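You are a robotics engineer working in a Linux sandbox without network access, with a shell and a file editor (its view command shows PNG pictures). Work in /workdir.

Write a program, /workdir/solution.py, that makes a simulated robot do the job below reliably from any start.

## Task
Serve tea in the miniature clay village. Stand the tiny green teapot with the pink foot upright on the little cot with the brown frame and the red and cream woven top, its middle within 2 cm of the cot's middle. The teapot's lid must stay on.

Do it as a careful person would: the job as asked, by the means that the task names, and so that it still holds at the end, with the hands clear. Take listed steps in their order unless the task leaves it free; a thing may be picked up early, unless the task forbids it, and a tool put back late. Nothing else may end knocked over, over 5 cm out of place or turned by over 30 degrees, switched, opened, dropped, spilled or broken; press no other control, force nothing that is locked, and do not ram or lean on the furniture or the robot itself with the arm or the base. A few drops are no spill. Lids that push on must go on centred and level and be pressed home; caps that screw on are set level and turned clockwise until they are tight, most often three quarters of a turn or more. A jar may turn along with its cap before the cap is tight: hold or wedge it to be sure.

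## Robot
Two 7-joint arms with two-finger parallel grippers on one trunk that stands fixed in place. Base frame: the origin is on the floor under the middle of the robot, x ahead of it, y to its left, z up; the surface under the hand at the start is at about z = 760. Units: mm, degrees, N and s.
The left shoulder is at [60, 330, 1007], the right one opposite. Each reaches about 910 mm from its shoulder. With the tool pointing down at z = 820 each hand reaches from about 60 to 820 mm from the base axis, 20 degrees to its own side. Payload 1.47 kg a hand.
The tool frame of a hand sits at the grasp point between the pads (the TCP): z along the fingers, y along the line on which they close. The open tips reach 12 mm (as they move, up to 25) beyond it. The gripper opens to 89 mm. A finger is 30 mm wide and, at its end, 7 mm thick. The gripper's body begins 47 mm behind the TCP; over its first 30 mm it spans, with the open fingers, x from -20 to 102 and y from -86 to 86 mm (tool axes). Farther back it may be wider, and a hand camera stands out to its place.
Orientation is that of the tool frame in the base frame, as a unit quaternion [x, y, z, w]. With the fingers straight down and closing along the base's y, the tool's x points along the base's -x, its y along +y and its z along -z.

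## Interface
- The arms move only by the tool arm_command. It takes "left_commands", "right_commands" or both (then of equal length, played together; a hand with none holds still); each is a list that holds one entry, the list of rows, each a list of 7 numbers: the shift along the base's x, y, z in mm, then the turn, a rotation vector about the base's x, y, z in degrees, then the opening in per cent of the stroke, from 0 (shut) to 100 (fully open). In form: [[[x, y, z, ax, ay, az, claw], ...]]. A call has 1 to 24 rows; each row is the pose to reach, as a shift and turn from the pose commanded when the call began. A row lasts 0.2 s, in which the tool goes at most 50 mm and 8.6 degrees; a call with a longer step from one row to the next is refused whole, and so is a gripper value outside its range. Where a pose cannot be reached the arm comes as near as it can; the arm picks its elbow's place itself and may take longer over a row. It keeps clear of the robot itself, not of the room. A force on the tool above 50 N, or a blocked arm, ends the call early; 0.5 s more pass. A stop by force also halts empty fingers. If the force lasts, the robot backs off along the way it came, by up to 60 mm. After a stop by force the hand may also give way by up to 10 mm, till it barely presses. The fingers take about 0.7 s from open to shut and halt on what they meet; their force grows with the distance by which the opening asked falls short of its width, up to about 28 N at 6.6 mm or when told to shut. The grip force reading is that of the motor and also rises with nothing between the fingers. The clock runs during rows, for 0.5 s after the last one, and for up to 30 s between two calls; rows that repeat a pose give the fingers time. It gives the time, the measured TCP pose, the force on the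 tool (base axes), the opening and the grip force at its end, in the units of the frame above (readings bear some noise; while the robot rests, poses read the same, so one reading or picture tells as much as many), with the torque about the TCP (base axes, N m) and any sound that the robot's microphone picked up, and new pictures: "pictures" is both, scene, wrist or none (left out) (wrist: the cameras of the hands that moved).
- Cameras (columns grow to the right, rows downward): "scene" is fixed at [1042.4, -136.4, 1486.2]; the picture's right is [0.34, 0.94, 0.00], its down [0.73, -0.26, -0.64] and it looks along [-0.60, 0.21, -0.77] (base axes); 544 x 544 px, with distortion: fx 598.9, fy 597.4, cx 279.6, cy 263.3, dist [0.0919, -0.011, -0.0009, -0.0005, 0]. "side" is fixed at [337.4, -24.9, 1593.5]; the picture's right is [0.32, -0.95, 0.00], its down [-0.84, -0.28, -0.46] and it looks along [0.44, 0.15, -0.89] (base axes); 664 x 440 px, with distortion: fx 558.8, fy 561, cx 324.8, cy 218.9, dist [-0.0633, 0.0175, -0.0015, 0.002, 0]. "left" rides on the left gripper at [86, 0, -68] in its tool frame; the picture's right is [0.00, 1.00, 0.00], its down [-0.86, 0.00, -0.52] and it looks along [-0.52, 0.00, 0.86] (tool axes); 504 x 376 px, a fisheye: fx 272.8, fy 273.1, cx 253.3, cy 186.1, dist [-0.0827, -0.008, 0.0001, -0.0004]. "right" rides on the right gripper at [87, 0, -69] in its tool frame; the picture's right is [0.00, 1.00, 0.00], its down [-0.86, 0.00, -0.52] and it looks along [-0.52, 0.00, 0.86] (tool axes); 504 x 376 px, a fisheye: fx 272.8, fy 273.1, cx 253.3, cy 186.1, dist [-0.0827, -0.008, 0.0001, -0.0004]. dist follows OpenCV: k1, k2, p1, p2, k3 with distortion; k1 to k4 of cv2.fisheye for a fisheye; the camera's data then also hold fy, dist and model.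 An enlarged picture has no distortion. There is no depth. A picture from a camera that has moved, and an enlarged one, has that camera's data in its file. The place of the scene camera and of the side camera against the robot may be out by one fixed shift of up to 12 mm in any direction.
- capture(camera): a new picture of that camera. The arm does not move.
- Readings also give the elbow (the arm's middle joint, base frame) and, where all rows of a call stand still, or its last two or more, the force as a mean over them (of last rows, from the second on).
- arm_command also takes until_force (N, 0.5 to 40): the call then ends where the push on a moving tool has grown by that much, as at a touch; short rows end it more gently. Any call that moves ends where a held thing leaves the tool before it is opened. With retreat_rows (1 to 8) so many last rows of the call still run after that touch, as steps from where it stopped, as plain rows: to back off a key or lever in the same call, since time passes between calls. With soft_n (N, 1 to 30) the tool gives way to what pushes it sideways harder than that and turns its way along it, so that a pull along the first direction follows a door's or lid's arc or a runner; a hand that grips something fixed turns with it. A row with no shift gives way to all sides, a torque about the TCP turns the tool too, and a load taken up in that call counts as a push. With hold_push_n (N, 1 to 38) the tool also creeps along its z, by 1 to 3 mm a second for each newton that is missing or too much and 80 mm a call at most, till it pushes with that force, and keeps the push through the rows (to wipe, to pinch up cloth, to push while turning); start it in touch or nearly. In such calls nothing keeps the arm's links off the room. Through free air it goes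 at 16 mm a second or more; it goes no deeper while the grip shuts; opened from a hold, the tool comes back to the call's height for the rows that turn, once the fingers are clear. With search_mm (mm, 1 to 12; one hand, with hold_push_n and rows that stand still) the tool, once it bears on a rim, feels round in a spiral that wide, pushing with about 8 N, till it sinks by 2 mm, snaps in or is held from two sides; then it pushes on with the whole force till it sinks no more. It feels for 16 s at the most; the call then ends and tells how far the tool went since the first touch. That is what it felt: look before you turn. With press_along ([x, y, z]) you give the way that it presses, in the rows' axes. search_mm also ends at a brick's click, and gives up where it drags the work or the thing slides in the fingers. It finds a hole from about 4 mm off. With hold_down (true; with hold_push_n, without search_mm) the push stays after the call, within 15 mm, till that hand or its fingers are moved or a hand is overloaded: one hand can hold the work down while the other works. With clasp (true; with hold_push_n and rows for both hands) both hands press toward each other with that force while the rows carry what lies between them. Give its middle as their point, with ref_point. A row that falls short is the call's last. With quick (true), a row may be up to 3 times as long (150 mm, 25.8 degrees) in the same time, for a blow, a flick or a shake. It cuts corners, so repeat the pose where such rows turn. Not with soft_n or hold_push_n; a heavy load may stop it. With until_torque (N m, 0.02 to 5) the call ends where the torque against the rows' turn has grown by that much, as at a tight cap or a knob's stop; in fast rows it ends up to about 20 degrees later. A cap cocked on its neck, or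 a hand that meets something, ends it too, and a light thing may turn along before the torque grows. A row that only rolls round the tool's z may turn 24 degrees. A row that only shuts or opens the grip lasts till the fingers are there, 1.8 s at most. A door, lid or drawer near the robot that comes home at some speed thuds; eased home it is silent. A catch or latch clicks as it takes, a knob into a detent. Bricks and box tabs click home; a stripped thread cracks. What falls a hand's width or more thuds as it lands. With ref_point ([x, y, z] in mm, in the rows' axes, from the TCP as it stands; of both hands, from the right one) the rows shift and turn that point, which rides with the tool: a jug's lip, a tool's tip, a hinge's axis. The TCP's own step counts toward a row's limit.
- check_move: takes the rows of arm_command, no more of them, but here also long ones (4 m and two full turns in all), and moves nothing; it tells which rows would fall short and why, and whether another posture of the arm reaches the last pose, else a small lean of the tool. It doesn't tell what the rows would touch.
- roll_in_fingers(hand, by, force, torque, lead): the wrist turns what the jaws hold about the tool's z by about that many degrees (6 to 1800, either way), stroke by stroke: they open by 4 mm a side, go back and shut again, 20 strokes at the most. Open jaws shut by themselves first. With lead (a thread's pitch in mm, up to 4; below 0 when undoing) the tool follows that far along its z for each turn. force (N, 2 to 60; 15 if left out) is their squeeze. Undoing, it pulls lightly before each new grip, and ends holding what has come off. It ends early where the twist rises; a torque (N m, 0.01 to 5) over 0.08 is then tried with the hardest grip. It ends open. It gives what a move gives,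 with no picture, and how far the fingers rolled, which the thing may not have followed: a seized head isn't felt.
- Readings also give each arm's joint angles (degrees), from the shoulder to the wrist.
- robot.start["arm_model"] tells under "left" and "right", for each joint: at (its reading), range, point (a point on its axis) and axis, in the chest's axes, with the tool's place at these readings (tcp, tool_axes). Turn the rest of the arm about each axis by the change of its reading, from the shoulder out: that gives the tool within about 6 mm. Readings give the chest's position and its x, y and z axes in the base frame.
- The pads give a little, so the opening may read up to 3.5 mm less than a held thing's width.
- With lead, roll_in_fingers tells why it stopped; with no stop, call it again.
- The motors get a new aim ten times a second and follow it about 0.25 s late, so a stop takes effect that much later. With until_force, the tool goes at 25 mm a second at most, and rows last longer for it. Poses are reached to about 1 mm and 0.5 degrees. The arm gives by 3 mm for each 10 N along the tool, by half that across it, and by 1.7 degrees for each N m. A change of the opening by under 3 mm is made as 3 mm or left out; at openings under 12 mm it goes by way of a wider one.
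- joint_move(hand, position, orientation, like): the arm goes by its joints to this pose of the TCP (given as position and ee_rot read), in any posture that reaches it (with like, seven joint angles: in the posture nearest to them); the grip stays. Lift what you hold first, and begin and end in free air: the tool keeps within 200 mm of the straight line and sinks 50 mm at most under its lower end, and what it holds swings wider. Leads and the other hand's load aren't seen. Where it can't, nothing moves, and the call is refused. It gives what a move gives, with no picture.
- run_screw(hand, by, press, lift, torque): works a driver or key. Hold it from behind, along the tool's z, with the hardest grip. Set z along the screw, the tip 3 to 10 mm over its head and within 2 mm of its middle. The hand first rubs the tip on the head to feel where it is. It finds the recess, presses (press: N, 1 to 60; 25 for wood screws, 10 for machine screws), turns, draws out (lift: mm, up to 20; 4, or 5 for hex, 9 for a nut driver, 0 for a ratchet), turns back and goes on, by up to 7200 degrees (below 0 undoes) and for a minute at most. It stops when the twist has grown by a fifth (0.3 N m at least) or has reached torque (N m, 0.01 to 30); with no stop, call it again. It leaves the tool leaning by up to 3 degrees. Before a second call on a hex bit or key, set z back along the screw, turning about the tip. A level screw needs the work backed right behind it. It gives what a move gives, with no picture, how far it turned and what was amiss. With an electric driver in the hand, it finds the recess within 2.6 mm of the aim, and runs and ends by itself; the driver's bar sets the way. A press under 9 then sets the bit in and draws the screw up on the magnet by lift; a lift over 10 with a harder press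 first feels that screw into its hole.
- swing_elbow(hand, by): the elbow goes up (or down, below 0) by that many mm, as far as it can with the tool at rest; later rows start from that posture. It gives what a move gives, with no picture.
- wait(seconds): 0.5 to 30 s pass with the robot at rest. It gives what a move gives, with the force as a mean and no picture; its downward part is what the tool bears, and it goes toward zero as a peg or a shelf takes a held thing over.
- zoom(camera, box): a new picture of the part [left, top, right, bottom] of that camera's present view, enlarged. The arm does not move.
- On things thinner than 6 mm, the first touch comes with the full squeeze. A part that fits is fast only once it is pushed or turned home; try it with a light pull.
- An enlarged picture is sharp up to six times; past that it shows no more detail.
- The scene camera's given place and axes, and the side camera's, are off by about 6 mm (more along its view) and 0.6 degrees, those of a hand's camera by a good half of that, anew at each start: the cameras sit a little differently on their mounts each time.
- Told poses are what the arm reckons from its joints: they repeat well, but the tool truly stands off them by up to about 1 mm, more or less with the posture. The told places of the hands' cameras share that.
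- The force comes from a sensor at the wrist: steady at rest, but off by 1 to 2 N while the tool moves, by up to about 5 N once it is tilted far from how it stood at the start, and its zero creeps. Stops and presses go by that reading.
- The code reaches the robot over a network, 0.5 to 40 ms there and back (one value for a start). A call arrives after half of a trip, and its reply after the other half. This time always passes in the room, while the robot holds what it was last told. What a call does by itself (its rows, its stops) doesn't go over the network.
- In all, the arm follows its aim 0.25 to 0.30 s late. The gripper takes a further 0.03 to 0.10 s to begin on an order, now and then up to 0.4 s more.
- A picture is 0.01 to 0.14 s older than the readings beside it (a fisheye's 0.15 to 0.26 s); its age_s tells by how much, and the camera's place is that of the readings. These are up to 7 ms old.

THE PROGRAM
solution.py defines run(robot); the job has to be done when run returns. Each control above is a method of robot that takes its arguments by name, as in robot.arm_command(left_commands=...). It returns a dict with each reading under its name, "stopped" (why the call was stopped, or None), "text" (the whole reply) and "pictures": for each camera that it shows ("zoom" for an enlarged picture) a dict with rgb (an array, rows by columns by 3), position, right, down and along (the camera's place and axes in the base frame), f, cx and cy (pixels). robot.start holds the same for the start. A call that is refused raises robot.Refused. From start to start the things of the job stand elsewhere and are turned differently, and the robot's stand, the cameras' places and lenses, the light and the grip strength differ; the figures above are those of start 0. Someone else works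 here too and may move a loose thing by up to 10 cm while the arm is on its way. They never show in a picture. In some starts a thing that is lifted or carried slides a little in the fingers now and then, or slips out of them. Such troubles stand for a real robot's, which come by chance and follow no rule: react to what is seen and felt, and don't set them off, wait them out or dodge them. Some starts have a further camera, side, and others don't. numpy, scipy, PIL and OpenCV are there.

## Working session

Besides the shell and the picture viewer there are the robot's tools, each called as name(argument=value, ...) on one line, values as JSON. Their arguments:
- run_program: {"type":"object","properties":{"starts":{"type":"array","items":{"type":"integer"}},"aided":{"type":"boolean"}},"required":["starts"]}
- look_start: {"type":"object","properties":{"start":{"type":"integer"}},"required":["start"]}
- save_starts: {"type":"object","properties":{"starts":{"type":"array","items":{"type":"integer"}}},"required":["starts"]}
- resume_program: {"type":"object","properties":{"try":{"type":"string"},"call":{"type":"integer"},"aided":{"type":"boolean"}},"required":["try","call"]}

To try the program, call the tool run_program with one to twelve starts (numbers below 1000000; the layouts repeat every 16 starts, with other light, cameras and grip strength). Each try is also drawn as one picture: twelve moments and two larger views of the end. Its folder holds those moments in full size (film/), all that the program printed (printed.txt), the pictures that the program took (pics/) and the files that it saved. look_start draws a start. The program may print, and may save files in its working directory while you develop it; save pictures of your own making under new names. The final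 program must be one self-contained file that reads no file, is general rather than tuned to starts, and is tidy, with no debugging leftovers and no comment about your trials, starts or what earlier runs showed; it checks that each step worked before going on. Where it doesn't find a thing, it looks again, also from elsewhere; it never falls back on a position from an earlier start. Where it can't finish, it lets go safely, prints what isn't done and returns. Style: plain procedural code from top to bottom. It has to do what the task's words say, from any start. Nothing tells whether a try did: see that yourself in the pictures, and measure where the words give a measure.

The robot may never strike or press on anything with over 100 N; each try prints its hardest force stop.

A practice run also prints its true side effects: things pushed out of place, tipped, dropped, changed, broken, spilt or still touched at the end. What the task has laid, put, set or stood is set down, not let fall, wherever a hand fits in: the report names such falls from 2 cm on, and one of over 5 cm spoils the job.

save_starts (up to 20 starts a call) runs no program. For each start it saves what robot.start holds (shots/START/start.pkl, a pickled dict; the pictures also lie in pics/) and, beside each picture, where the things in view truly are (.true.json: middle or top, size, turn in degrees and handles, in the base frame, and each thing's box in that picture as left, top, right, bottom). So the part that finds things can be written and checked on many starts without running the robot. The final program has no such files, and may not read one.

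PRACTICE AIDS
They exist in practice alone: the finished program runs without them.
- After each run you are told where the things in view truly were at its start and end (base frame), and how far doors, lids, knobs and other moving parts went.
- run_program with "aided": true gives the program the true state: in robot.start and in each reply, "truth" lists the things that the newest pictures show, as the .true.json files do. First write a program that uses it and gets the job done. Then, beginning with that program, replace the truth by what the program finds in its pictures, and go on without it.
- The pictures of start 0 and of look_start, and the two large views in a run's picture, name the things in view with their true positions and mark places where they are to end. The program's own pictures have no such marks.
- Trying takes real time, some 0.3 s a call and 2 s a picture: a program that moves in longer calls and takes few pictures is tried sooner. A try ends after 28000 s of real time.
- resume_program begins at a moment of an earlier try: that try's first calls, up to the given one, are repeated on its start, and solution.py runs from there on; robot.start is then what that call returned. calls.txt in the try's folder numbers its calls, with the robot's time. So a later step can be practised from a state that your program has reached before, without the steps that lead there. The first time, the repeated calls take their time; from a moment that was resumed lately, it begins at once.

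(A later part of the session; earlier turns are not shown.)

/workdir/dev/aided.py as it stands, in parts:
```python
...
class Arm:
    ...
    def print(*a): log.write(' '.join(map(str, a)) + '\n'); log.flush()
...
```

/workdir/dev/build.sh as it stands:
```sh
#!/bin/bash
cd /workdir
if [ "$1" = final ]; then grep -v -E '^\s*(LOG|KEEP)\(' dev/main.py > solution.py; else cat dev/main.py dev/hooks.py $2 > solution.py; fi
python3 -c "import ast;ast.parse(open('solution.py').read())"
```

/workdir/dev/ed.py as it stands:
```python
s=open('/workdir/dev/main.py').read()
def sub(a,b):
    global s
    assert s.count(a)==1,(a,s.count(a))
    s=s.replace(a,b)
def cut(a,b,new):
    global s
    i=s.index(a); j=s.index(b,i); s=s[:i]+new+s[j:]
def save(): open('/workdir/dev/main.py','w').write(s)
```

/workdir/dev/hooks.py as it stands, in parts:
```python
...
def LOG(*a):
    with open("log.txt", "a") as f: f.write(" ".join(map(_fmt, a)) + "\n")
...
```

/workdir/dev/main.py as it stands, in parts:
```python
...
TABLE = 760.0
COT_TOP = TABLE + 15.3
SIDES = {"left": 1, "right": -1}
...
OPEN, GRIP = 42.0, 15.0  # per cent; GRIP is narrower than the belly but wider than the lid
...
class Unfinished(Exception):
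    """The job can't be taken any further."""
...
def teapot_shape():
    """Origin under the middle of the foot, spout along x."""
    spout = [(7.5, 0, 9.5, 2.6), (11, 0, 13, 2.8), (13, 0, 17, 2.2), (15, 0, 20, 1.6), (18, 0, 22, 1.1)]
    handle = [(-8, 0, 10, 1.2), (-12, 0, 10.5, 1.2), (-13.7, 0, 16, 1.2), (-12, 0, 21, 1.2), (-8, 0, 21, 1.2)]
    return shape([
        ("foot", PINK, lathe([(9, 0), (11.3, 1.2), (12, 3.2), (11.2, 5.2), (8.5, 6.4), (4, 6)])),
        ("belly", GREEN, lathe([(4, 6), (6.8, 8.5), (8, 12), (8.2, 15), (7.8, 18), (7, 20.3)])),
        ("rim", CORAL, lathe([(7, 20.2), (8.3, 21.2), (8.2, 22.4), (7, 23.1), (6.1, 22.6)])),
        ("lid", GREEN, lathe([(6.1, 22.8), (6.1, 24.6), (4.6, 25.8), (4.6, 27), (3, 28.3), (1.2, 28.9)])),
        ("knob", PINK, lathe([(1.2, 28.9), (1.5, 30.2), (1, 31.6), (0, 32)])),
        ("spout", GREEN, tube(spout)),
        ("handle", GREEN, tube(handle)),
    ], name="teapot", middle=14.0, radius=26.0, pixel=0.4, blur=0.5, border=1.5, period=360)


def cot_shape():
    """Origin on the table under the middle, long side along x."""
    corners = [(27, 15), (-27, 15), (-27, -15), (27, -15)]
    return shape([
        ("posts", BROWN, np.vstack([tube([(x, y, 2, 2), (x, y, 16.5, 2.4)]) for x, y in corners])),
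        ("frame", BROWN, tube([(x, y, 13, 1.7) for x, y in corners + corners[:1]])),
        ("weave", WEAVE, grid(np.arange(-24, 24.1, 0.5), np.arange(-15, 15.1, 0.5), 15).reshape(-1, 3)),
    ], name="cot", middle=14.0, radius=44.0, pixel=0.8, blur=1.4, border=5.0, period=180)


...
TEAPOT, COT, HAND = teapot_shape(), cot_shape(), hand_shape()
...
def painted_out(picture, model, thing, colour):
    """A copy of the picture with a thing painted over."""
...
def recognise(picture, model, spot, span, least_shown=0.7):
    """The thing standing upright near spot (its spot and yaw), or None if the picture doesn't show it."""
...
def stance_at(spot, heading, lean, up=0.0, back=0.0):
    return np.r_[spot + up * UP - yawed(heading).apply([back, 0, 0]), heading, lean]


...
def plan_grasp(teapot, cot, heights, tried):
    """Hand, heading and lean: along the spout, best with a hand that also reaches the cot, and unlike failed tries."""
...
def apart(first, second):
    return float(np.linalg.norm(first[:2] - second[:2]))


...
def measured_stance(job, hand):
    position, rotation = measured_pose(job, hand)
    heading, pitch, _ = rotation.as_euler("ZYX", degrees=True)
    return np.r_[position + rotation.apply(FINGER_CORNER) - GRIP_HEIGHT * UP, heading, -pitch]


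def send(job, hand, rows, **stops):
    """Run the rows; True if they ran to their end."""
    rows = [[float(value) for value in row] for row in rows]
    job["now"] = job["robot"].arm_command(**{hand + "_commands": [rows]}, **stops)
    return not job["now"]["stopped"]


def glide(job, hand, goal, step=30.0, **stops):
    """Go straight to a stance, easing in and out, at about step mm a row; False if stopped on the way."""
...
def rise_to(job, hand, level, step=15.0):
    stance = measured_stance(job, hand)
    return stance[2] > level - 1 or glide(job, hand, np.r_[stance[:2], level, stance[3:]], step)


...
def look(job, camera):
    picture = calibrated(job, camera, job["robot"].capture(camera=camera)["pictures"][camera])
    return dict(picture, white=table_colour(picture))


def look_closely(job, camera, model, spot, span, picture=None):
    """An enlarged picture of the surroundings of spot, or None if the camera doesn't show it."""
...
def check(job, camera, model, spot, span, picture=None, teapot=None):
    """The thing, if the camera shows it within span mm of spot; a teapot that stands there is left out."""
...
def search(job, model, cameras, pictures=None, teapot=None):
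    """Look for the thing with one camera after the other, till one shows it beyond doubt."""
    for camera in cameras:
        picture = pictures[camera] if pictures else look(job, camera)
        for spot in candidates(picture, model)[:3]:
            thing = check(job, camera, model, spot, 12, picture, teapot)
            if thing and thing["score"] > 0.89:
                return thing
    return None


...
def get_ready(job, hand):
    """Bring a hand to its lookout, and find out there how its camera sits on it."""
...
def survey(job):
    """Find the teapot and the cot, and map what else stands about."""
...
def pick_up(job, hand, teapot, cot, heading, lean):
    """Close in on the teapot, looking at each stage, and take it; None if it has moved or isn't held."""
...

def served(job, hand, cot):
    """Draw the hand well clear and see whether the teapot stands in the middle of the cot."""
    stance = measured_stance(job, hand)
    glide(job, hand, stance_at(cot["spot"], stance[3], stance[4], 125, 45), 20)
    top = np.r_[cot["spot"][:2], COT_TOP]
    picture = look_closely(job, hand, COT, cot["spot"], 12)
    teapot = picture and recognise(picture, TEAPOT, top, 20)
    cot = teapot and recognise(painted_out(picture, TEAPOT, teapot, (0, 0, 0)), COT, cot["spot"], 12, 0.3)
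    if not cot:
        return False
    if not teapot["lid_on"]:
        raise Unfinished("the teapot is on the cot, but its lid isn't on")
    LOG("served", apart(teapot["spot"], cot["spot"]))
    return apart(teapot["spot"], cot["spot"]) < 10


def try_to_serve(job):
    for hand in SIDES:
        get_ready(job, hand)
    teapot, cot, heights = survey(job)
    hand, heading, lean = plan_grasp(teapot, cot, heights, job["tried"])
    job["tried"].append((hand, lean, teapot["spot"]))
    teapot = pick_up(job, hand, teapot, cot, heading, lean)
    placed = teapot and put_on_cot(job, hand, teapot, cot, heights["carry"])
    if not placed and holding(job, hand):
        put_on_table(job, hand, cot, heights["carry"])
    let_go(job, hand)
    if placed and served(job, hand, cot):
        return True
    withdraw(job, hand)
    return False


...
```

run_program(starts=[5,58,27,39])

```text
start 5: the program ran to its end; ended at 63 s after 104 calls; force stops 0; side effects: none; picture: runs/017_start5/film.png
truly, at the start (base frame, mm): clay teapot middle [804.0, -18.0, 771.0], turned -86.0 degrees; clay cot top [680.0, 20.0, 775.0], turned -90.0 degrees; clay charpai cot middle [680.0, 20.0, 770.0], turned -90.0 degrees; pea of soft clay middle [842.0, 236.0, 772.0]; white work tile middle [825.0, 310.0, 763.0], turned -90.0 degrees; clay teapot lid middle [803.0, -16.0, 786.0], turned -86.0 degrees; soft clay ball middle [874.0, 260.0, 779.0]; soft clay ball middle [890.0, 310.0, 778.0]; blue clay figurine middle [885.0, 34.0, 782.0], turned -90.0 degrees; pink clay figurine middle [912.0, 100.0, 783.0], turned -90.0 degrees; soft clay slab middle [875.0, 365.0, 771.0]; clay doll middle [894.0, 17.0, 784.0], turned -90.0 degrees; orange clay figurine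 middle [762.0, -133.0, 779.0], turned -90.0 degrees; acrylic roller middle [835.0, 450.0, 772.0], turned 0.0 degrees; clay ox middle [789.0, -127.0, 787.0], turned -90.0 degrees; clay rose middle [931.0, 67.0, 776.0], turned -90.0 degrees
truly, at the end (base frame, mm): clay teapot middle [804.0, -18.0, 771.0], turned -86.0 degrees; clay cot top [680.0, 20.0, 775.0], turned -90.0 degrees; clay teacup with pressed-on saucer middle [765.0, -286.0, 769.0], turned -128.0 degrees; clay teacup with pressed-on saucer middle [762.0, -254.0, 769.0], turned -78.0 degrees; clay teacup with pressed-on saucer middle [762.0, -318.0, 770.0], turned -70.0 degrees; small wooden tray middle [765.0, -285.0, 764.0], turned -90.0 degrees; white work tile middle [825.0, 310.0, 763.0], turned -90.0 degrees; pea of soft clay middle [843.0, 301.0, 771.0]; pea of soft clay middle [842.0, 236.0, 772.0]; clay watermelon middle [834.0, -148.0, 804.0], turned -90.0 degrees; orange clay figurine middle [762.0, -133.0, 779.0], turned -90.0 degrees; clay plate middle [757.0, -418.0, 769.0], turned -90.0 degrees; clay cooking stove middle [793.0, -412.0, 774.0], turned -82.0 degrees; soft clay ball middle [874.0, 260.0, 779.0]; clay watermelon half middle [830.0, -136.0, 800.0], turned -90.0 degrees; pea of soft clay middle [829.0, 384.0, 772.0]

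start 58: the program ran to its end; ended at 59 s after 103 calls; force stops 0; side effects: none; picture: runs/017_start58/film.png
truly, at the start (base frame, mm): clay teapot middle [854.0, -68.0, 771.0], turned -86.0 degrees; clay cot top [730.0, 143.0, 775.0], turned -90.0 degrees; clay charpai cot middle [730.0, 143.0, 770.0], turned -90.0 degrees; orange clay figurine middle [812.0, -183.0, 779.0], turned -90.0 degrees
truly, at the end (base frame, mm): clay teapot middle [854.0, -68.0, 771.0], turned -86.0 degrees; clay cot top [730.0, 143.0, 775.0], turned -90.0 degrees; clay teacup with pressed-on saucer middle [812.0, -304.0, 769.0], turned -78.0 degrees; clay teacup with pressed-on saucer middle [815.0, -336.0, 769.0], turned -128.0 degrees; orange clay figurine middle [812.0, -183.0, 779.0], turned -90.0 degrees; small wooden tray middle [815.0, -335.0, 764.0], turned -90.0 degrees; clay charpai cot middle [730.0, 143.0, 770.0], turned -90.0 degrees; clay ox middle [839.0, -177.0, 787.0], turned -90.0 degrees; clay watermelon middle [884.0, -198.0, 804.0], turned -90.0 degrees; clay watermelon half middle [880.0, -186.0, 800.0], turned -90.0 degrees; clay watermelon half middle [883.0, -176.0, 800.0], turned -90.0 degrees; pea of soft clay middle [879.0, 334.0, 772.0]; white work tile middle [875.0, 260.0, 763.0], turned -90.0 degrees; clay strawberry middle [898.0, -179.0, 801.0], turned -90.0 degrees; pea of soft clay middle [893.0, 251.0, 771.0]; clay apple middle [905.0, -187.0, 802.0], turned -90.0 degrees

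start 27: the program ran to its end; ended at 62 s after 103 calls; force stops 0; side effects: none; picture: runs/017_start27/film.png
truly, at the start (base frame, mm): clay teapot middle [804.0, 32.0, 771.0], turned -86.0 degrees; clay cot top [572.0, 100.0, 775.0], turned -90.0 degrees; clay charpai cot middle [572.0, 100.0, 770.0], turned -90.0 degrees; orange clay figurine middle [762.0, -83.0, 779.0], turned -90.0 degrees; clay teacup with pressed-on saucer middle [762.0, -204.0, 769.0], turned -78.0 degrees; clay teacup with pressed-on saucer middle [765.0, -236.0, 769.0], turned -128.0 degrees; small wooden tray middle [765.0, -235.0, 764.0], turned -90.0 degrees; clay teacup with pressed-on saucer middle [762.0, -268.0, 770.0], turned -70.0 degrees; clay ox middle [789.0, -77.0, 787.0], turned -90.0 degrees; clay watermelon half middle [830.0, -86.0, 800.0], turned -90.0 degrees; clay watermelon middle [834.0, -98.0, 804.0], turned -90.0 degrees; white work tile middle [825.0, 360.0, 763.0], turned -90.0 degrees
truly, at the end (base frame, mm): clay teapot middle [804.0, 32.0, 771.0], turned -86.0 degrees; clay cot top [572.0, 100.0, 775.0], turned -90.0 degrees; clay teacup with pressed-on saucer middle [762.0, -268.0, 770.0], turned -70.0 degrees; clay teacup with pressed-on saucer middle [765.0, -236.0, 769.0], turned -128.0 degrees; small wooden tray middle [765.0, -235.0, 764.0], turned -90.0 degrees; clay teacup with pressed-on saucer middle [762.0, -204.0, 769.0], turned -78.0 degrees; clay plate middle [757.0, -368.0, 769.0], turned -90.0 degrees; clay cooking stove middle [793.0, -362.0, 774.0], turned -82.0 degrees; pea of soft clay middle [842.0, 286.0, 772.0]; clay plate middle [757.0, -402.0, 769.0], turned -90.0 degrees; pea of soft clay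 middle [843.0, 351.0, 771.0]; white work tile middle [825.0, 360.0, 763.0], turned -90.0 degrees; soft clay ball middle [874.0, 310.0, 779.0]; clay griddle middle [797.0, -410.0, 770.0], turned -110.0 degrees; clay water well middle [857.0, -367.0, 793.0], turned -80.0 degrees; clay flatbread middle [759.0, -440.0, 769.0], turned -90.0 degrees

start 39: the program ran to its end; ended at 57 s after 104 calls; force stops 0; side effects: none; picture: runs/017_start39/film.png
truly, at the start (base frame, mm): clay teapot middle [804.0, -18.0, 771.0], turned -86.0 degrees; clay cot top [492.0, 50.0, 775.0], turned -90.0 degrees; clay charpai cot middle [492.0, 50.0, 770.0], turned -90.0 degrees; clay teacup with pressed-on saucer middle [762.0, -254.0, 769.0], turned -78.0 degrees; clay teacup with pressed-on saucer middle [765.0, -286.0, 769.0], turned -128.0 degrees; clay teacup with pressed-on saucer middle [762.0, -318.0, 770.0], turned -70.0 degrees; small wooden tray middle [765.0, -285.0, 764.0], turned -90.0 degrees; orange clay figurine middle [762.0, -133.0, 779.0], turned -90.0 degrees; clay plate middle [757.0, -418.0, 769.0], turned -90.0 degrees; clay ox middle [789.0, -127.0, 787.0], turned -90.0 degrees; clay plate middle [757.0, -452.0, 769.0], turned -90.0 degrees; clay cooking stove middle [793.0, -412.0, 774.0], turned -82.0 degrees; clay watermelon middle [834.0, -148.0, 804.0], turned -90.0 degrees; clay watermelon half middle [830.0, -136.0, 800.0], turned -90.0 degrees; clay watermelon half middle [833.0, -126.0, 800.0], turned -90.0 degrees; clay griddle middle [797.0, -460.0, 770.0], turned -110.0 degrees
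truly, at the end (base frame, mm): clay teapot middle [804.0, -18.0, 771.0], turned -86.0 degrees; clay cot top [492.0, 50.0, 775.0], turned -90.0 degrees; clay teacup with pressed-on saucer middle [765.0, -286.0, 769.0], turned -128.0 degrees; clay teacup with pressed-on saucer middle [762.0, -254.0, 769.0], turned -78.0 degrees; clay teacup with pressed-on saucer middle [762.0, -318.0, 770.0], turned -70.0 degrees; small wooden tray middle [765.0, -285.0, 764.0], turned -90.0 degrees; white work tile middle [825.0, 310.0, 763.0], turned -90.0 degrees; pea of soft clay middle [843.0, 301.0, 771.0]; pea of soft clay middle [842.0, 236.0, 772.0]; clay watermelon middle [834.0, -148.0, 804.0], turned -90.0 degrees; orange clay figurine middle [762.0, -133.0, 779.0], turned -90.0 degrees; clay cooking stove middle [793.0, -412.0, 774.0], turned -82.0 degrees; soft clay ball middle [874.0, 260.0, 779.0]; pea of soft clay middle [829.0, 384.0, 772.0]; clay watermelon half middle [830.0, -136.0, 800.0], turned -90.0 degrees; clay ox middle [789.0, -127.0, 787.0], turned -90.0 degrees
```

```bash
cd /workdir && python3 - <<'E'
import glob,re,numpy as np
tr={5:((804,-16),(680,20)),58:((854,-66),(730,143)),27:((804,34),(572,100)),39:((804,-16),(492,50))}
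for st in tr:
    good={'pot':[],'cot':[]};bad={'pot':[],'cot':[]}
    for l in open(f'runs/017_start{st}/log.txt'):
        w=l.split()
        if w[0]=='probe': tag=w[1]+w[2][:2]+w[3]
        if w[0] in good:
            p=np.array(eval(w[2])); d=np.hypot(*(p[:2]-tr[st][w[0]=='cot']))
            if d<28: good[w[0]].append('%s:%s%s(%d)'%(tag,w[1][1:],'' if w[-1]=='True' else 'X',d))
            else: bad[w[0]].append((float(w[1]),tag,int(p[0]),int(p[1]),*w[4:6],w[-1]))
    for k in good:
        print(st,k,' '.join(good[k])); print('     false',sorted(bad[k])[::-1][:4], 'accepted',[b for b in bad[k] if b[-1]=='True'])
E
```

```text
5 pot Fsc0:.97(10) Fsi0:.97(5) 0le0:.98(1) 0ri0:.96(2) 1le0:.98(2) 1ri0:.97(2) 2le0:.96(1) 2ri0:.95(1) 3le0:.98(2) 3ri0:.96(3)
     false [(0.86, '3le2', 1001, 489, '0.87', '0.37', 'False'), (0.85, '1le1', 764, -435, '0.79', '0.82', 'False'), (0.83, '3le1', 757, -434, '0.77', '0.83', 'False'), (0.83, '0le2', 764, -438, '0.79', '0.83', 'False')] accepted []
5 cot Fsc0:.93(12) Fsc1:.93(12) Fsi0:.96(6) 0le0:.96(2) 0ri0:.95(3) 1le0:.96(0) 1ri0:.95(2) 2le0:.95(0) 2ri0:.92(3) 3le0:.94(1) 3ri0:.92(4) 3ri1:.92(4)
     false [(0.88, '3le1', 871, 366, '0.17', '0.18', 'False'), (0.87, 'Fsi1', 872, 362, '0.17', '0.18', 'False'), (0.87, '2le1', 871, 364, '0.17', '0.17', 'False'), (0.86, '0le1', 874, 366, '0.17', '0.17', 'False')] accepted []
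58 pot Fsc0:.97(16) Fsi0:.95(11) 0le0:.98(2) 0ri0:.97(6) 1le0:.98(1) 1ri0:.97(5) 2le0:.97(1) 2ri0:.96(4) 3le0:.98(1) 3ri0:.95(4)
     false [(0.87, '2le1', 809, -483, '0.80', '0.80', 'True'), (0.86, '1le1', 814, -485, '0.79', '0.76', 'True'), (0.84, '3le1', 807, -491, '0.77', '0.85', 'False'), (0.84, '0le1', 815, -490, '0.79', '0.81', 'False')] accepted [(0.86, '1le1', 814, -485, '0.79', '0.76', 'True'), (0.87, '2le1', 809, -483, '0.80', '0.80', 'True')]
58 cot Fsc2:.94(15) Fsc3:.94(15) Fsi0:.96(8) 0le0:.97(2) 0ri0:.95(2) 0ri1:.96(2) 1le0:.97(1) 1ri0:.95(1) 2le0:.96(2) 2ri0:.93(1) 3le0:.96(1) 3ri0:.95(4) 3ri1:.95(3)
     false [(0.88, 'Fsi1', 925, 324, '0.16', '0.17', 'False'), (0.87, '3le2', 921, 315, '0.17', '0.19', 'False'), (0.87, '2le1', 921, 314, '0.17', '0.18', 'False'), (0.86, 'Fsi2', 645, 555, '0.02', '0.03', 'False')] accepted []
27 pot Fsc0:.98(5) Fsi0:.96(12) 0le0:.98(5) 0ri0:.97(1) 1le0:.98(4) 1ri0:.97(2) 2le1:.96(4) 2ri0:.96(1) 3le0:.98(4) 3ri0:.97(2)
     false [(0.84, '1le1', 760, -385, '0.80', '0.77', 'False'), (0.82, '3le1', 752, -385, '0.78', '0.85', 'False'), (0.82, '0le2', 757, -383, '0.79', '0.84', 'False'), (0.82, '0le1', 757, -383, '0.79', '0.84', 'False')] accepted []
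27 cot Fsc0:.97(8) Fsi0:.96(13) 0ri0:.94(2) 0ri1:.94(2) 1ri0:.92(3) 2ri0:.92(4) 3le0:.94(1) 3ri0:.93(4)
     false [(0.91, '3le1', 870, 413, '0.17', '0.17', 'False'), (0.87, '2le0', 870, 409, '0.17', '0.18', 'False'), (0.85, '1ri1', 872, 407, '0.16', '0.17', 'False'), (0.85, '0le0', 869, 411, '0.17', '0.18', 'False')] accepted []
39 pot Fsc0:.98(3) Fsi0:.96(9) 0le0:.97(2) 0ri0:.97(3) 1le0:.97(2) 1ri0:.97(3) 2le0:.96(1) 2ri0:.96(2) 3le0:.98(2) 3ri0:.97(3)
     false [(0.85, '3le2', 1003, 491, '0.85', '0.30', 'False'), (0.85, '1le1', 764, -427, '0.76', '0.80', 'False'), (0.83, '0le1', 762, -426, '0.77', '0.81', 'False'), (0.82, '3le1', 758, -429, '0.75', '0.83', 'False')] accepted []
39 cot Fsc0:.96(3) Fsi0:.96(5) 0le0:.92(2) 0ri0:.93(4) 1ri0:.88(4) 2le1:.81X(21) 2ri0:.89(6) 3le0:.92(3) 3ri0:.92(8)
     false [(0.88, '3le2', 872, 367, '0.16', '0.18', 'False'), (0.87, 'Fsi1', 865, 363, '0.16', '0.17', 'False'), (0.87, '2le0', 874, 366, '0.16', '0.17', 'False'), (0.86, '0le1', 871, 367, '0.16', '0.17', 'False')] accepted []
```

```bash
cd /workdir && python3 - <<'E'
import sys; sys.path.insert(0,'dev')
from ed import *
sub('name="teapot", middle=14.0, radius=26.0, pixel=0.4, blur=0.5, border=1.5, period=360)','middle=14.0, radius=26.0, pixel=0.4, blur=0.5, border=1.5, period=360, sure=0.92)')
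sub('name="cot", middle=14.0, radius=44.0, pixel=0.8, blur=1.4, border=5.0, period=180)','middle=14.0, radius=44.0, pixel=0.8, blur=1.4, border=5.0, period=180, sure=0.89)')
sub('thing["score"] > 0.89','thing["score"] > model["sure"]')
sub('''    teapot, cot, heights = survey(job)
    hand,''','''    teapot, cot, heights = survey(job)
    if in_place(teapot, cot):
        return True
    hand,''')
cut('def served(','def try_to_serve(','''def in_place(teapot, cot):
    if not teapot["lid_on"]:
        raise Unfinished("the teapot's lid isn't on")
    LOG("served", apart(teapot["spot"], cot["spot"]))
    return teapot["spot"][2] > TABLE + 1 and apart(teapot["spot"], cot["spot"]) < 12


def served(job, hand, cot):
    """Draw the hand well clear and see whether the teapot stands in the middle of the cot."""
    stance = measured_stance(job, hand)
    glide(job, hand, stance_at(cot["spot"], stance[3], stance[4], 125, 45), 20)
    picture = look_closely(job, hand, COT, cot["spot"], 12)
    teapot = picture and recognise(picture, TEAPOT, np.r_[cot["spot"][:2], COT_TOP], 20)
    cot = teapot and recognise(painted_out(picture, TEAPOT, teapot, (0, 0, 0)), COT, cot["spot"], 12, 0.3)
    return bool(cot) and in_place(teapot, cot)


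''')
save()
E
cat > dev/x_drop.py <<'E'
_carry = carry
_n = []
def carry(job, hand, goal, heights):
    if not _n:
        _n.append(1)
        rise_to(job, hand, TABLE + DROP, 6)
        here = measured_stance(job, hand)
        way = (goal - here)[:2]; way = way / np.linalg.norm(way)
        send(job, hand, [[*(way * 14 * k), 0, 0, 0, 0, GRIP if k < 3 else 26 if k < 8 else GRIP] for k in range(1, 12)])
        look(job, hand); look(job, "scene")
        return _carry(job, hand, goal, heights)
    return _carry(job, hand, goal, heights)
E
echo "DROP = 27" > dev/x_h.py; cat dev/x_h.py dev/x_drop.py > dev/x_tmp.py; dev/build.sh dev dev/x_tmp.py
```

```text
(no output)
```

run_program(starts=[0,7,11,13], aided=true)

```text
start 0: the program ran to its end; ended at 84 s after 71 calls; force stops 0; side effects: teapot lid was pushed out of place; picture: runs/018_start0/film.png
truly, at the start (base frame, mm): clay teapot middle [804.0, -18.0, 771.0], turned -86.0 degrees; clay cot top [680.0, 161.0, 775.0], turned -90.0 degrees; clay charpai cot middle [680.0, 161.0, 770.0], turned -90.0 degrees; orange clay figurine middle [762.0, -133.0, 779.0], turned -90.0 degrees; clay ox middle [789.0, -127.0, 787.0], turned -90.0 degrees; clay teacup with pressed-on saucer middle [762.0, -254.0, 769.0], turned -78.0 degrees
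truly, at the end (base frame, mm): clay teapot middle [781.0, 10.0, 771.0], turned -97.0 degrees; clay cot top [680.0, 161.0, 775.0], turned -90.0 degrees; clay charpai cot middle [680.0, 161.0, 770.0], turned -90.0 degrees; clay teapot lid middle [632.0, 94.0, 767.0], turned -54.0 degrees; clay teacup with pressed-on saucer middle [762.0, -254.0, 769.0], turned -78.0 degrees; clay teacup with pressed-on saucer middle [765.0, -286.0, 769.0], turned -128.0 degrees; orange clay figurine middle [762.0, -133.0, 779.0], turned -90.0 degrees; clay teacup with pressed-on saucer middle [762.0, -318.0, 770.0], turned -70.0 degrees; small wooden tray middle [765.0, -285.0, 764.0], turned -90.0 degrees; clay ox middle [789.0, -127.0, 787.0], turned -90.0 degrees; clay watermelon middle [834.0, -148.0, 804.0], turned -90.0 degrees; clay plate middle [757.0, -418.0, 769.0], turned -90.0 degrees; clay watermelon half middle [830.0, -136.0, 800.0], turned -90.0 degrees; clay watermelon half middle [833.0, -126.0, 800.0], turned -90.0 degrees; white work tile middle [825.0, 310.0, 763.0], turned -90.0 degrees; pea of soft clay middle [842.0, 236.0, 772.0]
truly, parts that move: clay house door turns from 0 (shut) to 100 (open) degrees: 38 at the start, 38 to 38 on the way, 38 at the end
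Not done: the teapot's lid isn't on

start 7: the program ran to its end; ended at 85 s after 71 calls; force stops 0; side effects: teapot lid was pushed out of place; picture: runs/018_start7/film.png
truly, at the start (base frame, mm): clay teapot middle [804.0, -18.0, 771.0], turned -86.0 degrees; clay cot top [492.0, 50.0, 775.0], turned -90.0 degrees; clay charpai cot middle [492.0, 50.0, 770.0], turned -90.0 degrees; orange clay figurine middle [762.0, -133.0, 779.0], turned -90.0 degrees
truly, at the end (base frame, mm): clay teapot middle [769.0, -5.0, 771.0], turned -92.0 degrees; clay cot top [492.0, 50.0, 775.0], turned -90.0 degrees; clay charpai cot middle [492.0, 50.0, 770.0], turned -90.0 degrees; clay teacup with pressed-on saucer middle [762.0, -254.0, 769.0], turned -78.0 degrees; clay teacup with pressed-on saucer middle [765.0, -286.0, 769.0], turned -128.0 degrees; orange clay figurine middle [762.0, -133.0, 779.0], turned -90.0 degrees; clay teacup with pressed-on saucer middle [762.0, -318.0, 770.0], turned -70.0 degrees; small wooden tray middle [765.0, -285.0, 764.0], turned -90.0 degrees; clay ox middle [789.0, -127.0, 787.0], turned -90.0 degrees; clay watermelon middle [834.0, -148.0, 804.0], turned -90.0 degrees; clay plate middle [757.0, -418.0, 769.0], turned -90.0 degrees; white work tile middle [825.0, 310.0, 763.0], turned -90.0 degrees; pea of soft clay middle [842.0, 236.0, 772.0]; clay cooking stove middle [793.0, -412.0, 774.0], turned -82.0 degrees; clay plate middle [757.0, -452.0, 769.0], turned -90.0 degrees; clay fruit cart middle [846.0, -139.0, 780.0], turned -90.0 degrees
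truly, parts that move: clay house door turns from 0 (shut) to 100 (open) degrees: 38 at the start, 38 to 38 on the way, 38 at the end
Not done: the teapot's lid isn't on

start 11: the program ran to its end; ended at 91 s after 82 calls; force stops 0; side effects: teapot lid was pushed out of place; picture: runs/018_start11/film.png
truly, at the start (base frame, mm): clay teapot middle [804.0, 32.0, 771.0], turned -86.0 degrees; clay cot top [572.0, 100.0, 775.0], turned -90.0 degrees; clay charpai cot middle [572.0, 100.0, 770.0], turned -90.0 degrees; clay teapot lid middle [803.0, 34.0, 786.0], turned -86.0 degrees; white work tile middle [825.0, 360.0, 763.0], turned -90.0 degrees; orange clay figurine middle [762.0, -83.0, 779.0], turned -90.0 degrees
truly, at the end (base frame, mm): clay teapot middle [767.0, 50.0, 771.0], turned -100.0 degrees; clay cot top [572.0, 100.0, 775.0], turned -90.0 degrees; clay charpai cot middle [572.0, 100.0, 770.0], turned -90.0 degrees; clay teacup with pressed-on saucer middle [762.0, -268.0, 770.0], turned -70.0 degrees; clay teacup with pressed-on saucer middle [762.0, -204.0, 769.0], turned -78.0 degrees; clay teacup with pressed-on saucer middle [765.0, -236.0, 769.0], turned -128.0 degrees; small wooden tray middle [765.0, -235.0, 764.0], turned -90.0 degrees; clay plate middle [757.0, -368.0, 769.0], turned -90.0 degrees; orange clay figurine middle [762.0, -83.0, 779.0], turned -90.0 degrees; clay plate middle [757.0, -402.0, 769.0], turned -90.0 degrees; clay cooking stove middle [793.0, -362.0, 774.0], turned -82.0 degrees; clay ox middle [789.0, -77.0, 787.0], turned -90.0 degrees; clay teapot lid middle [768.0, 68.0, 767.0], turned -144.0 degrees; clay flatbread middle [759.0, -440.0, 769.0], turned -90.0 degrees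; clay watermelon middle [834.0, -98.0, 804.0], turned -90.0 degrees; pea of soft clay middle [842.0, 286.0, 772.0]
truly, parts that move: clay house door turns from 0 (shut) to 100 (open) degrees: 38 at the start, 38 to 38 on the way, 38 at the end
Not done: the teapot's lid isn't on

start 13: the program ran to its end; ended at 84 s after 71 calls; force stops 0; side effects: teapot lid was pushed out of place; picture: runs/018_start13/film.png
truly, at the start (base frame, mm): clay teapot middle [804.0, -68.0, 771.0], turned -86.0 degrees; clay cot top [564.0, 0.0, 775.0], turned -90.0 degrees; clay charpai cot middle [564.0, 0.0, 770.0], turned -90.0 degrees; clay teacup with pressed-on saucer middle [762.0, -304.0, 769.0], turned -78.0 degrees; clay teacup with pressed-on saucer middle [765.0, -336.0, 769.0], turned -128.0 degrees; orange clay figurine middle [762.0, -183.0, 779.0], turned -90.0 degrees; clay teacup with pressed-on saucer middle [762.0, -368.0, 770.0], turned -70.0 degrees; small wooden tray middle [765.0, -335.0, 764.0], turned -90.0 degrees; clay ox middle [789.0, -177.0, 787.0], turned -90.0 degrees; clay plate middle [757.0, -468.0, 769.0], turned -90.0 degrees; clay watermelon middle [834.0, -198.0, 804.0], turned -90.0 degrees; clay plate middle [757.0, -502.0, 769.0], turned -90.0 degrees; clay cooking stove middle [793.0, -462.0, 774.0], turned -82.0 degrees; clay fruit cart middle [846.0, -189.0, 780.0], turned -90.0 degrees; clay teapot lid middle [803.0, -66.0, 786.0], turned -86.0 degrees; clay griddle middle [797.0, -510.0, 770.0], turned -110.0 degrees
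truly, at the end (base frame, mm): clay teapot middle [772.0, -52.0, 771.0], turned -105.0 degrees; clay cot top [564.0, 0.0, 775.0], turned -90.0 degrees; orange clay figurine middle [762.0, -183.0, 779.0], turned -90.0 degrees; clay teacup with pressed-on saucer middle [762.0, -304.0, 769.0], turned -78.0 degrees; clay charpai cot middle [564.0, 0.0, 770.0], turned -90.0 degrees; clay ox middle [789.0, -177.0, 787.0], turned -90.0 degrees; clay teacup with pressed-on saucer middle [765.0, -336.0, 769.0], turned -128.0 degrees; small wooden tray middle [765.0, -335.0, 764.0], turned -90.0 degrees; clay teacup with pressed-on saucer middle [762.0, -368.0, 770.0], turned -70.0 degrees; clay watermelon middle [834.0, -198.0, 804.0], turned -90.0 degrees; white work tile middle [825.0, 260.0, 763.0], turned -90.0 degrees; clay teapot lid middle [749.0, 42.0, 765.0], turned -173.0 degrees; clay fruit cart middle [846.0, -189.0, 780.0], turned -90.0 degrees; pea of soft clay middle [829.0, 334.0, 772.0]; pea of soft clay middle [842.0, 186.0, 772.0]; clay plate middle [757.0, -468.0, 769.0], turned -90.0 degrees
truly, parts that move: clay house door turns from 0 (shut) to 100 (open) degrees: 38 at the start, 38 to 38 on the way, 38 at the end
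Not done: the teapot's lid isn't on
```

```bash
cd /workdir && cat > dev/x_drop.py <<'E'
def _run(robot):
    job = {"robot": robot, "now": robot.start, "claw": dict.fromkeys(SIDES, 100.0), "shift": {}, "tried": [],
           "fixed cameras": []}
    for hand in SIDES:
        get_ready(job, hand)
    teapot, cot, heights = survey(job)
    hand, heading, lean = plan_grasp(teapot, cot, heights, [])
    for drop in (3, 5, 7, 9, 12, 15, 19, 23):
        teapot = pick_up(job, hand, teapot, cot, heading, lean)
        if not teapot or not teapot["lid_on"]: break
        rise_to(job, hand, TABLE + drop, 6)
        send(job, hand, [[-6 * min(k, 4), 0, 0, 0, 0, 0, GRIP if k < 3 else OPEN] for k in range(1, 7)])
        job["claw"][hand] = OPEN
        s = measured_stance(job, hand)
        rise_to(job, hand, TABLE + 60)
        teapot = check(job, hand, TEAPOT, np.r_[s[:2], TABLE], 25)
        print("drop", drop, round(s[2] - TABLE, 1), teapot and teapot["lid_on"])
        if not teapot or not teapot["lid_on"]: break
E
dev/build.sh dev dev/x_drop.py
```

```text
(no output)
```

run_program(starts=[0,6,8])

```text
start 0: the program ran to its end; ended at 151 s after 157 calls; force stops 0; side effects: teapot lid was pushed out of place; picture: runs/019_start0/film.png
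truly, at the start (base frame, mm): clay teapot middle [804.0, -18.0, 771.0], turned -86.0 degrees; clay cot top [680.0, 161.0, 775.0], turned -90.0 degrees; clay charpai cot middle [680.0, 161.0, 770.0], turned -90.0 degrees; orange clay figurine middle [762.0, -133.0, 779.0], turned -90.0 degrees; clay ox middle [789.0, -127.0, 787.0], turned -90.0 degrees; clay teacup with pressed-on saucer middle [762.0, -254.0, 769.0], turned -78.0 degrees
truly, at the end (base frame, mm): clay teapot middle [720.0, -13.0, 771.0], turned -107.0 degrees; clay cot top [680.0, 161.0, 775.0], turned -90.0 degrees; clay teapot lid middle [720.0, -10.0, 787.0], turned -153.0 degrees; orange clay figurine middle [762.0, -133.0, 779.0], turned -90.0 degrees; clay ox middle [789.0, -127.0, 787.0], turned -90.0 degrees; clay watermelon half middle [833.0, -126.0, 800.0], turned -90.0 degrees; clay watermelon half middle [830.0, -136.0, 800.0], turned -90.0 degrees; clay charpai cot middle [680.0, 161.0, 770.0], turned -90.0 degrees; blue clay figurine middle [885.0, 34.0, 782.0], turned -90.0 degrees; clay strawberry middle [848.0, -129.0, 801.0], turned -90.0 degrees; clay watermelon middle [834.0, -148.0, 804.0], turned -90.0 degrees; clay fruit cart middle [846.0, -139.0, 780.0], turned -90.0 degrees; clay doll middle [894.0, 17.0, 784.0], turned -90.0 degrees; clay orange middle [859.0, -128.0, 803.0], turned -90.0 degrees; clay apple middle [855.0, -137.0, 802.0], turned -90.0 degrees; clay house door middle [900.0, -53.0, 773.0], turned to 38.0 degrees (shut 0.0, open 100.0)
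truly, parts that move: clay house door turns from 0 (shut) to 100 (open) degrees: 38 at the start, 38 to 38 on the way, 38 at the end
drop 3 2.7 True
drop 5 5.9 True
drop 7 7.5 True
drop 9 8.9 True
drop 12 12.1 True
drop 15 15.2 True
drop 19 18.5 False

start 6: the program ran to its end; ended at 122 s after 124 calls; force stops 0; side effects: none; picture: runs/019_start6/film.png
truly, at the start (base frame, mm): clay teapot middle [804.0, 32.0, 771.0], turned -86.0 degrees; clay cot top [680.0, 294.0, 775.0], turned -90.0 degrees; orange clay figurine middle [762.0, -83.0, 779.0], turned -90.0 degrees; clay charpai cot middle [680.0, 294.0, 770.0], turned -90.0 degrees; clay ox middle [789.0, -77.0, 787.0], turned -90.0 degrees; clay teacup with pressed-on saucer middle [762.0, -204.0, 769.0], turned -78.0 degrees; clay teacup with pressed-on saucer middle [765.0, -236.0, 769.0], turned -128.0 degrees; small wooden tray middle [765.0, -235.0, 764.0], turned -90.0 degrees; clay teacup with pressed-on saucer middle [762.0, -268.0, 770.0], turned -70.0 degrees; clay watermelon half middle [830.0, -86.0, 800.0], turned -90.0 degrees; clay watermelon half middle [833.0, -76.0, 800.0], turned -90.0 degrees; clay watermelon middle [834.0, -98.0, 804.0], turned -90.0 degrees; clay teapot lid middle [803.0, 34.0, 786.0], turned -86.0 degrees; clay strawberry middle [848.0, -79.0, 801.0], turned -90.0 degrees; clay fruit cart middle [846.0, -89.0, 780.0], turned -90.0 degrees; clay apple middle [855.0, -87.0, 802.0], turned -90.0 degrees
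truly, at the end (base frame, mm): clay teapot middle [734.0, 36.0, 771.0], turned -102.0 degrees; clay cot top [680.0, 294.0, 775.0], turned -90.0 degrees; clay teapot lid middle [735.0, 39.0, 787.0], turned -129.0 degrees; orange clay figurine middle [762.0, -83.0, 779.0], turned -90.0 degrees; clay ox middle [789.0, -77.0, 787.0], turned -90.0 degrees; clay watermelon half middle [833.0, -76.0, 800.0], turned -90.0 degrees; clay watermelon half middle [830.0, -86.0, 800.0], turned -90.0 degrees; blue clay figurine middle [885.0, 84.0, 782.0], turned -90.0 degrees; clay strawberry middle [848.0, -79.0, 801.0], turned -90.0 degrees; clay doll middle [894.0, 67.0, 784.0], turned -90.0 degrees; clay watermelon middle [834.0, -98.0, 804.0], turned -90.0 degrees; clay fruit cart middle [846.0, -89.0, 780.0], turned -90.0 degrees; clay orange middle [859.0, -78.0, 803.0], turned -90.0 degrees; clay apple middle [855.0, -87.0, 802.0], turned -90.0 degrees; clay house door middle [900.0, -3.0, 773.0], turned to 38.0 degrees (shut 0.0, open 100.0); clay log house middle [904.0, -1.0, 797.0], turned -90.0 degrees
truly, parts that move: clay house door turns from 0 (shut) to 100 (open) degrees: 38 at the start, 38 to 38 on the way, 38 at the end
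drop 3 2.6 True
drop 5 5.5 True
drop 7 6.8 True
drop 9 9.9 True
drop 12 12.6 False

start 8: the program ran to its end; ended at 118 s after 119 calls; force stops 0; side effects: teapot lid was pushed out of place; picture: runs/019_start8/film.png
truly, at the start (base frame, mm): clay teapot middle [804.0, 32.0, 771.0], turned -86.0 degrees; clay cot top [680.0, 284.0, 775.0], turned -90.0 degrees; orange clay figurine middle [762.0, -83.0, 779.0], turned -90.0 degrees; clay charpai cot middle [680.0, 284.0, 770.0], turned -90.0 degrees; clay ox middle [789.0, -77.0, 787.0], turned -90.0 degrees; clay teacup with pressed-on saucer middle [762.0, -204.0, 769.0], turned -78.0 degrees; clay teacup with pressed-on saucer middle [765.0, -236.0, 769.0], turned -128.0 degrees; small wooden tray middle [765.0, -235.0, 764.0], turned -90.0 degrees; clay watermelon half middle [830.0, -86.0, 800.0], turned -90.0 degrees; clay teacup with pressed-on saucer middle [762.0, -268.0, 770.0], turned -70.0 degrees; clay watermelon half middle [833.0, -76.0, 800.0], turned -90.0 degrees; clay teapot lid middle [803.0, 34.0, 786.0], turned -86.0 degrees; clay watermelon middle [834.0, -98.0, 804.0], turned -90.0 degrees; clay strawberry middle [848.0, -79.0, 801.0], turned -90.0 degrees; clay fruit cart middle [846.0, -89.0, 780.0], turned -90.0 degrees; clay apple middle [855.0, -87.0, 802.0], turned -90.0 degrees
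truly, at the end (base frame, mm): clay teapot middle [734.0, 35.0, 771.0], turned -103.0 degrees; clay cot top [680.0, 284.0, 775.0], turned -90.0 degrees; clay teapot lid middle [661.0, 85.0, 765.0], turned -156.0 degrees; orange clay figurine middle [762.0, -83.0, 779.0], turned -90.0 degrees; clay ox middle [789.0, -77.0, 787.0], turned -90.0 degrees; clay watermelon half middle [833.0, -76.0, 800.0], turned -90.0 degrees; clay watermelon half middle [830.0, -86.0, 800.0], turned -90.0 degrees; blue clay figurine middle [885.0, 84.0, 782.0], turned -90.0 degrees; clay strawberry middle [848.0, -79.0, 801.0], turned -90.0 degrees; clay watermelon middle [834.0, -98.0, 804.0], turned -90.0 degrees; clay doll middle [894.0, 67.0, 784.0], turned -90.0 degrees; clay fruit cart middle [846.0, -89.0, 780.0], turned -90.0 degrees; clay orange middle [859.0, -78.0, 803.0], turned -90.0 degrees; clay apple middle [855.0, -87.0, 802.0], turned -90.0 degrees; clay house door middle [900.0, -3.0, 773.0], turned to 38.0 degrees (shut 0.0, open 100.0); clay log house middle [904.0, -1.0, 797.0], turned -90.0 degrees
truly, parts that move: clay house door turns from 0 (shut) to 100 (open) degrees: 38 at the start, 38 to 38 on the way, 38 at the end
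drop 3 2.7 True
drop 5 4.6 True
drop 7 6.4 True
drop 9 9.2 True
drop 12 12.0 False
```

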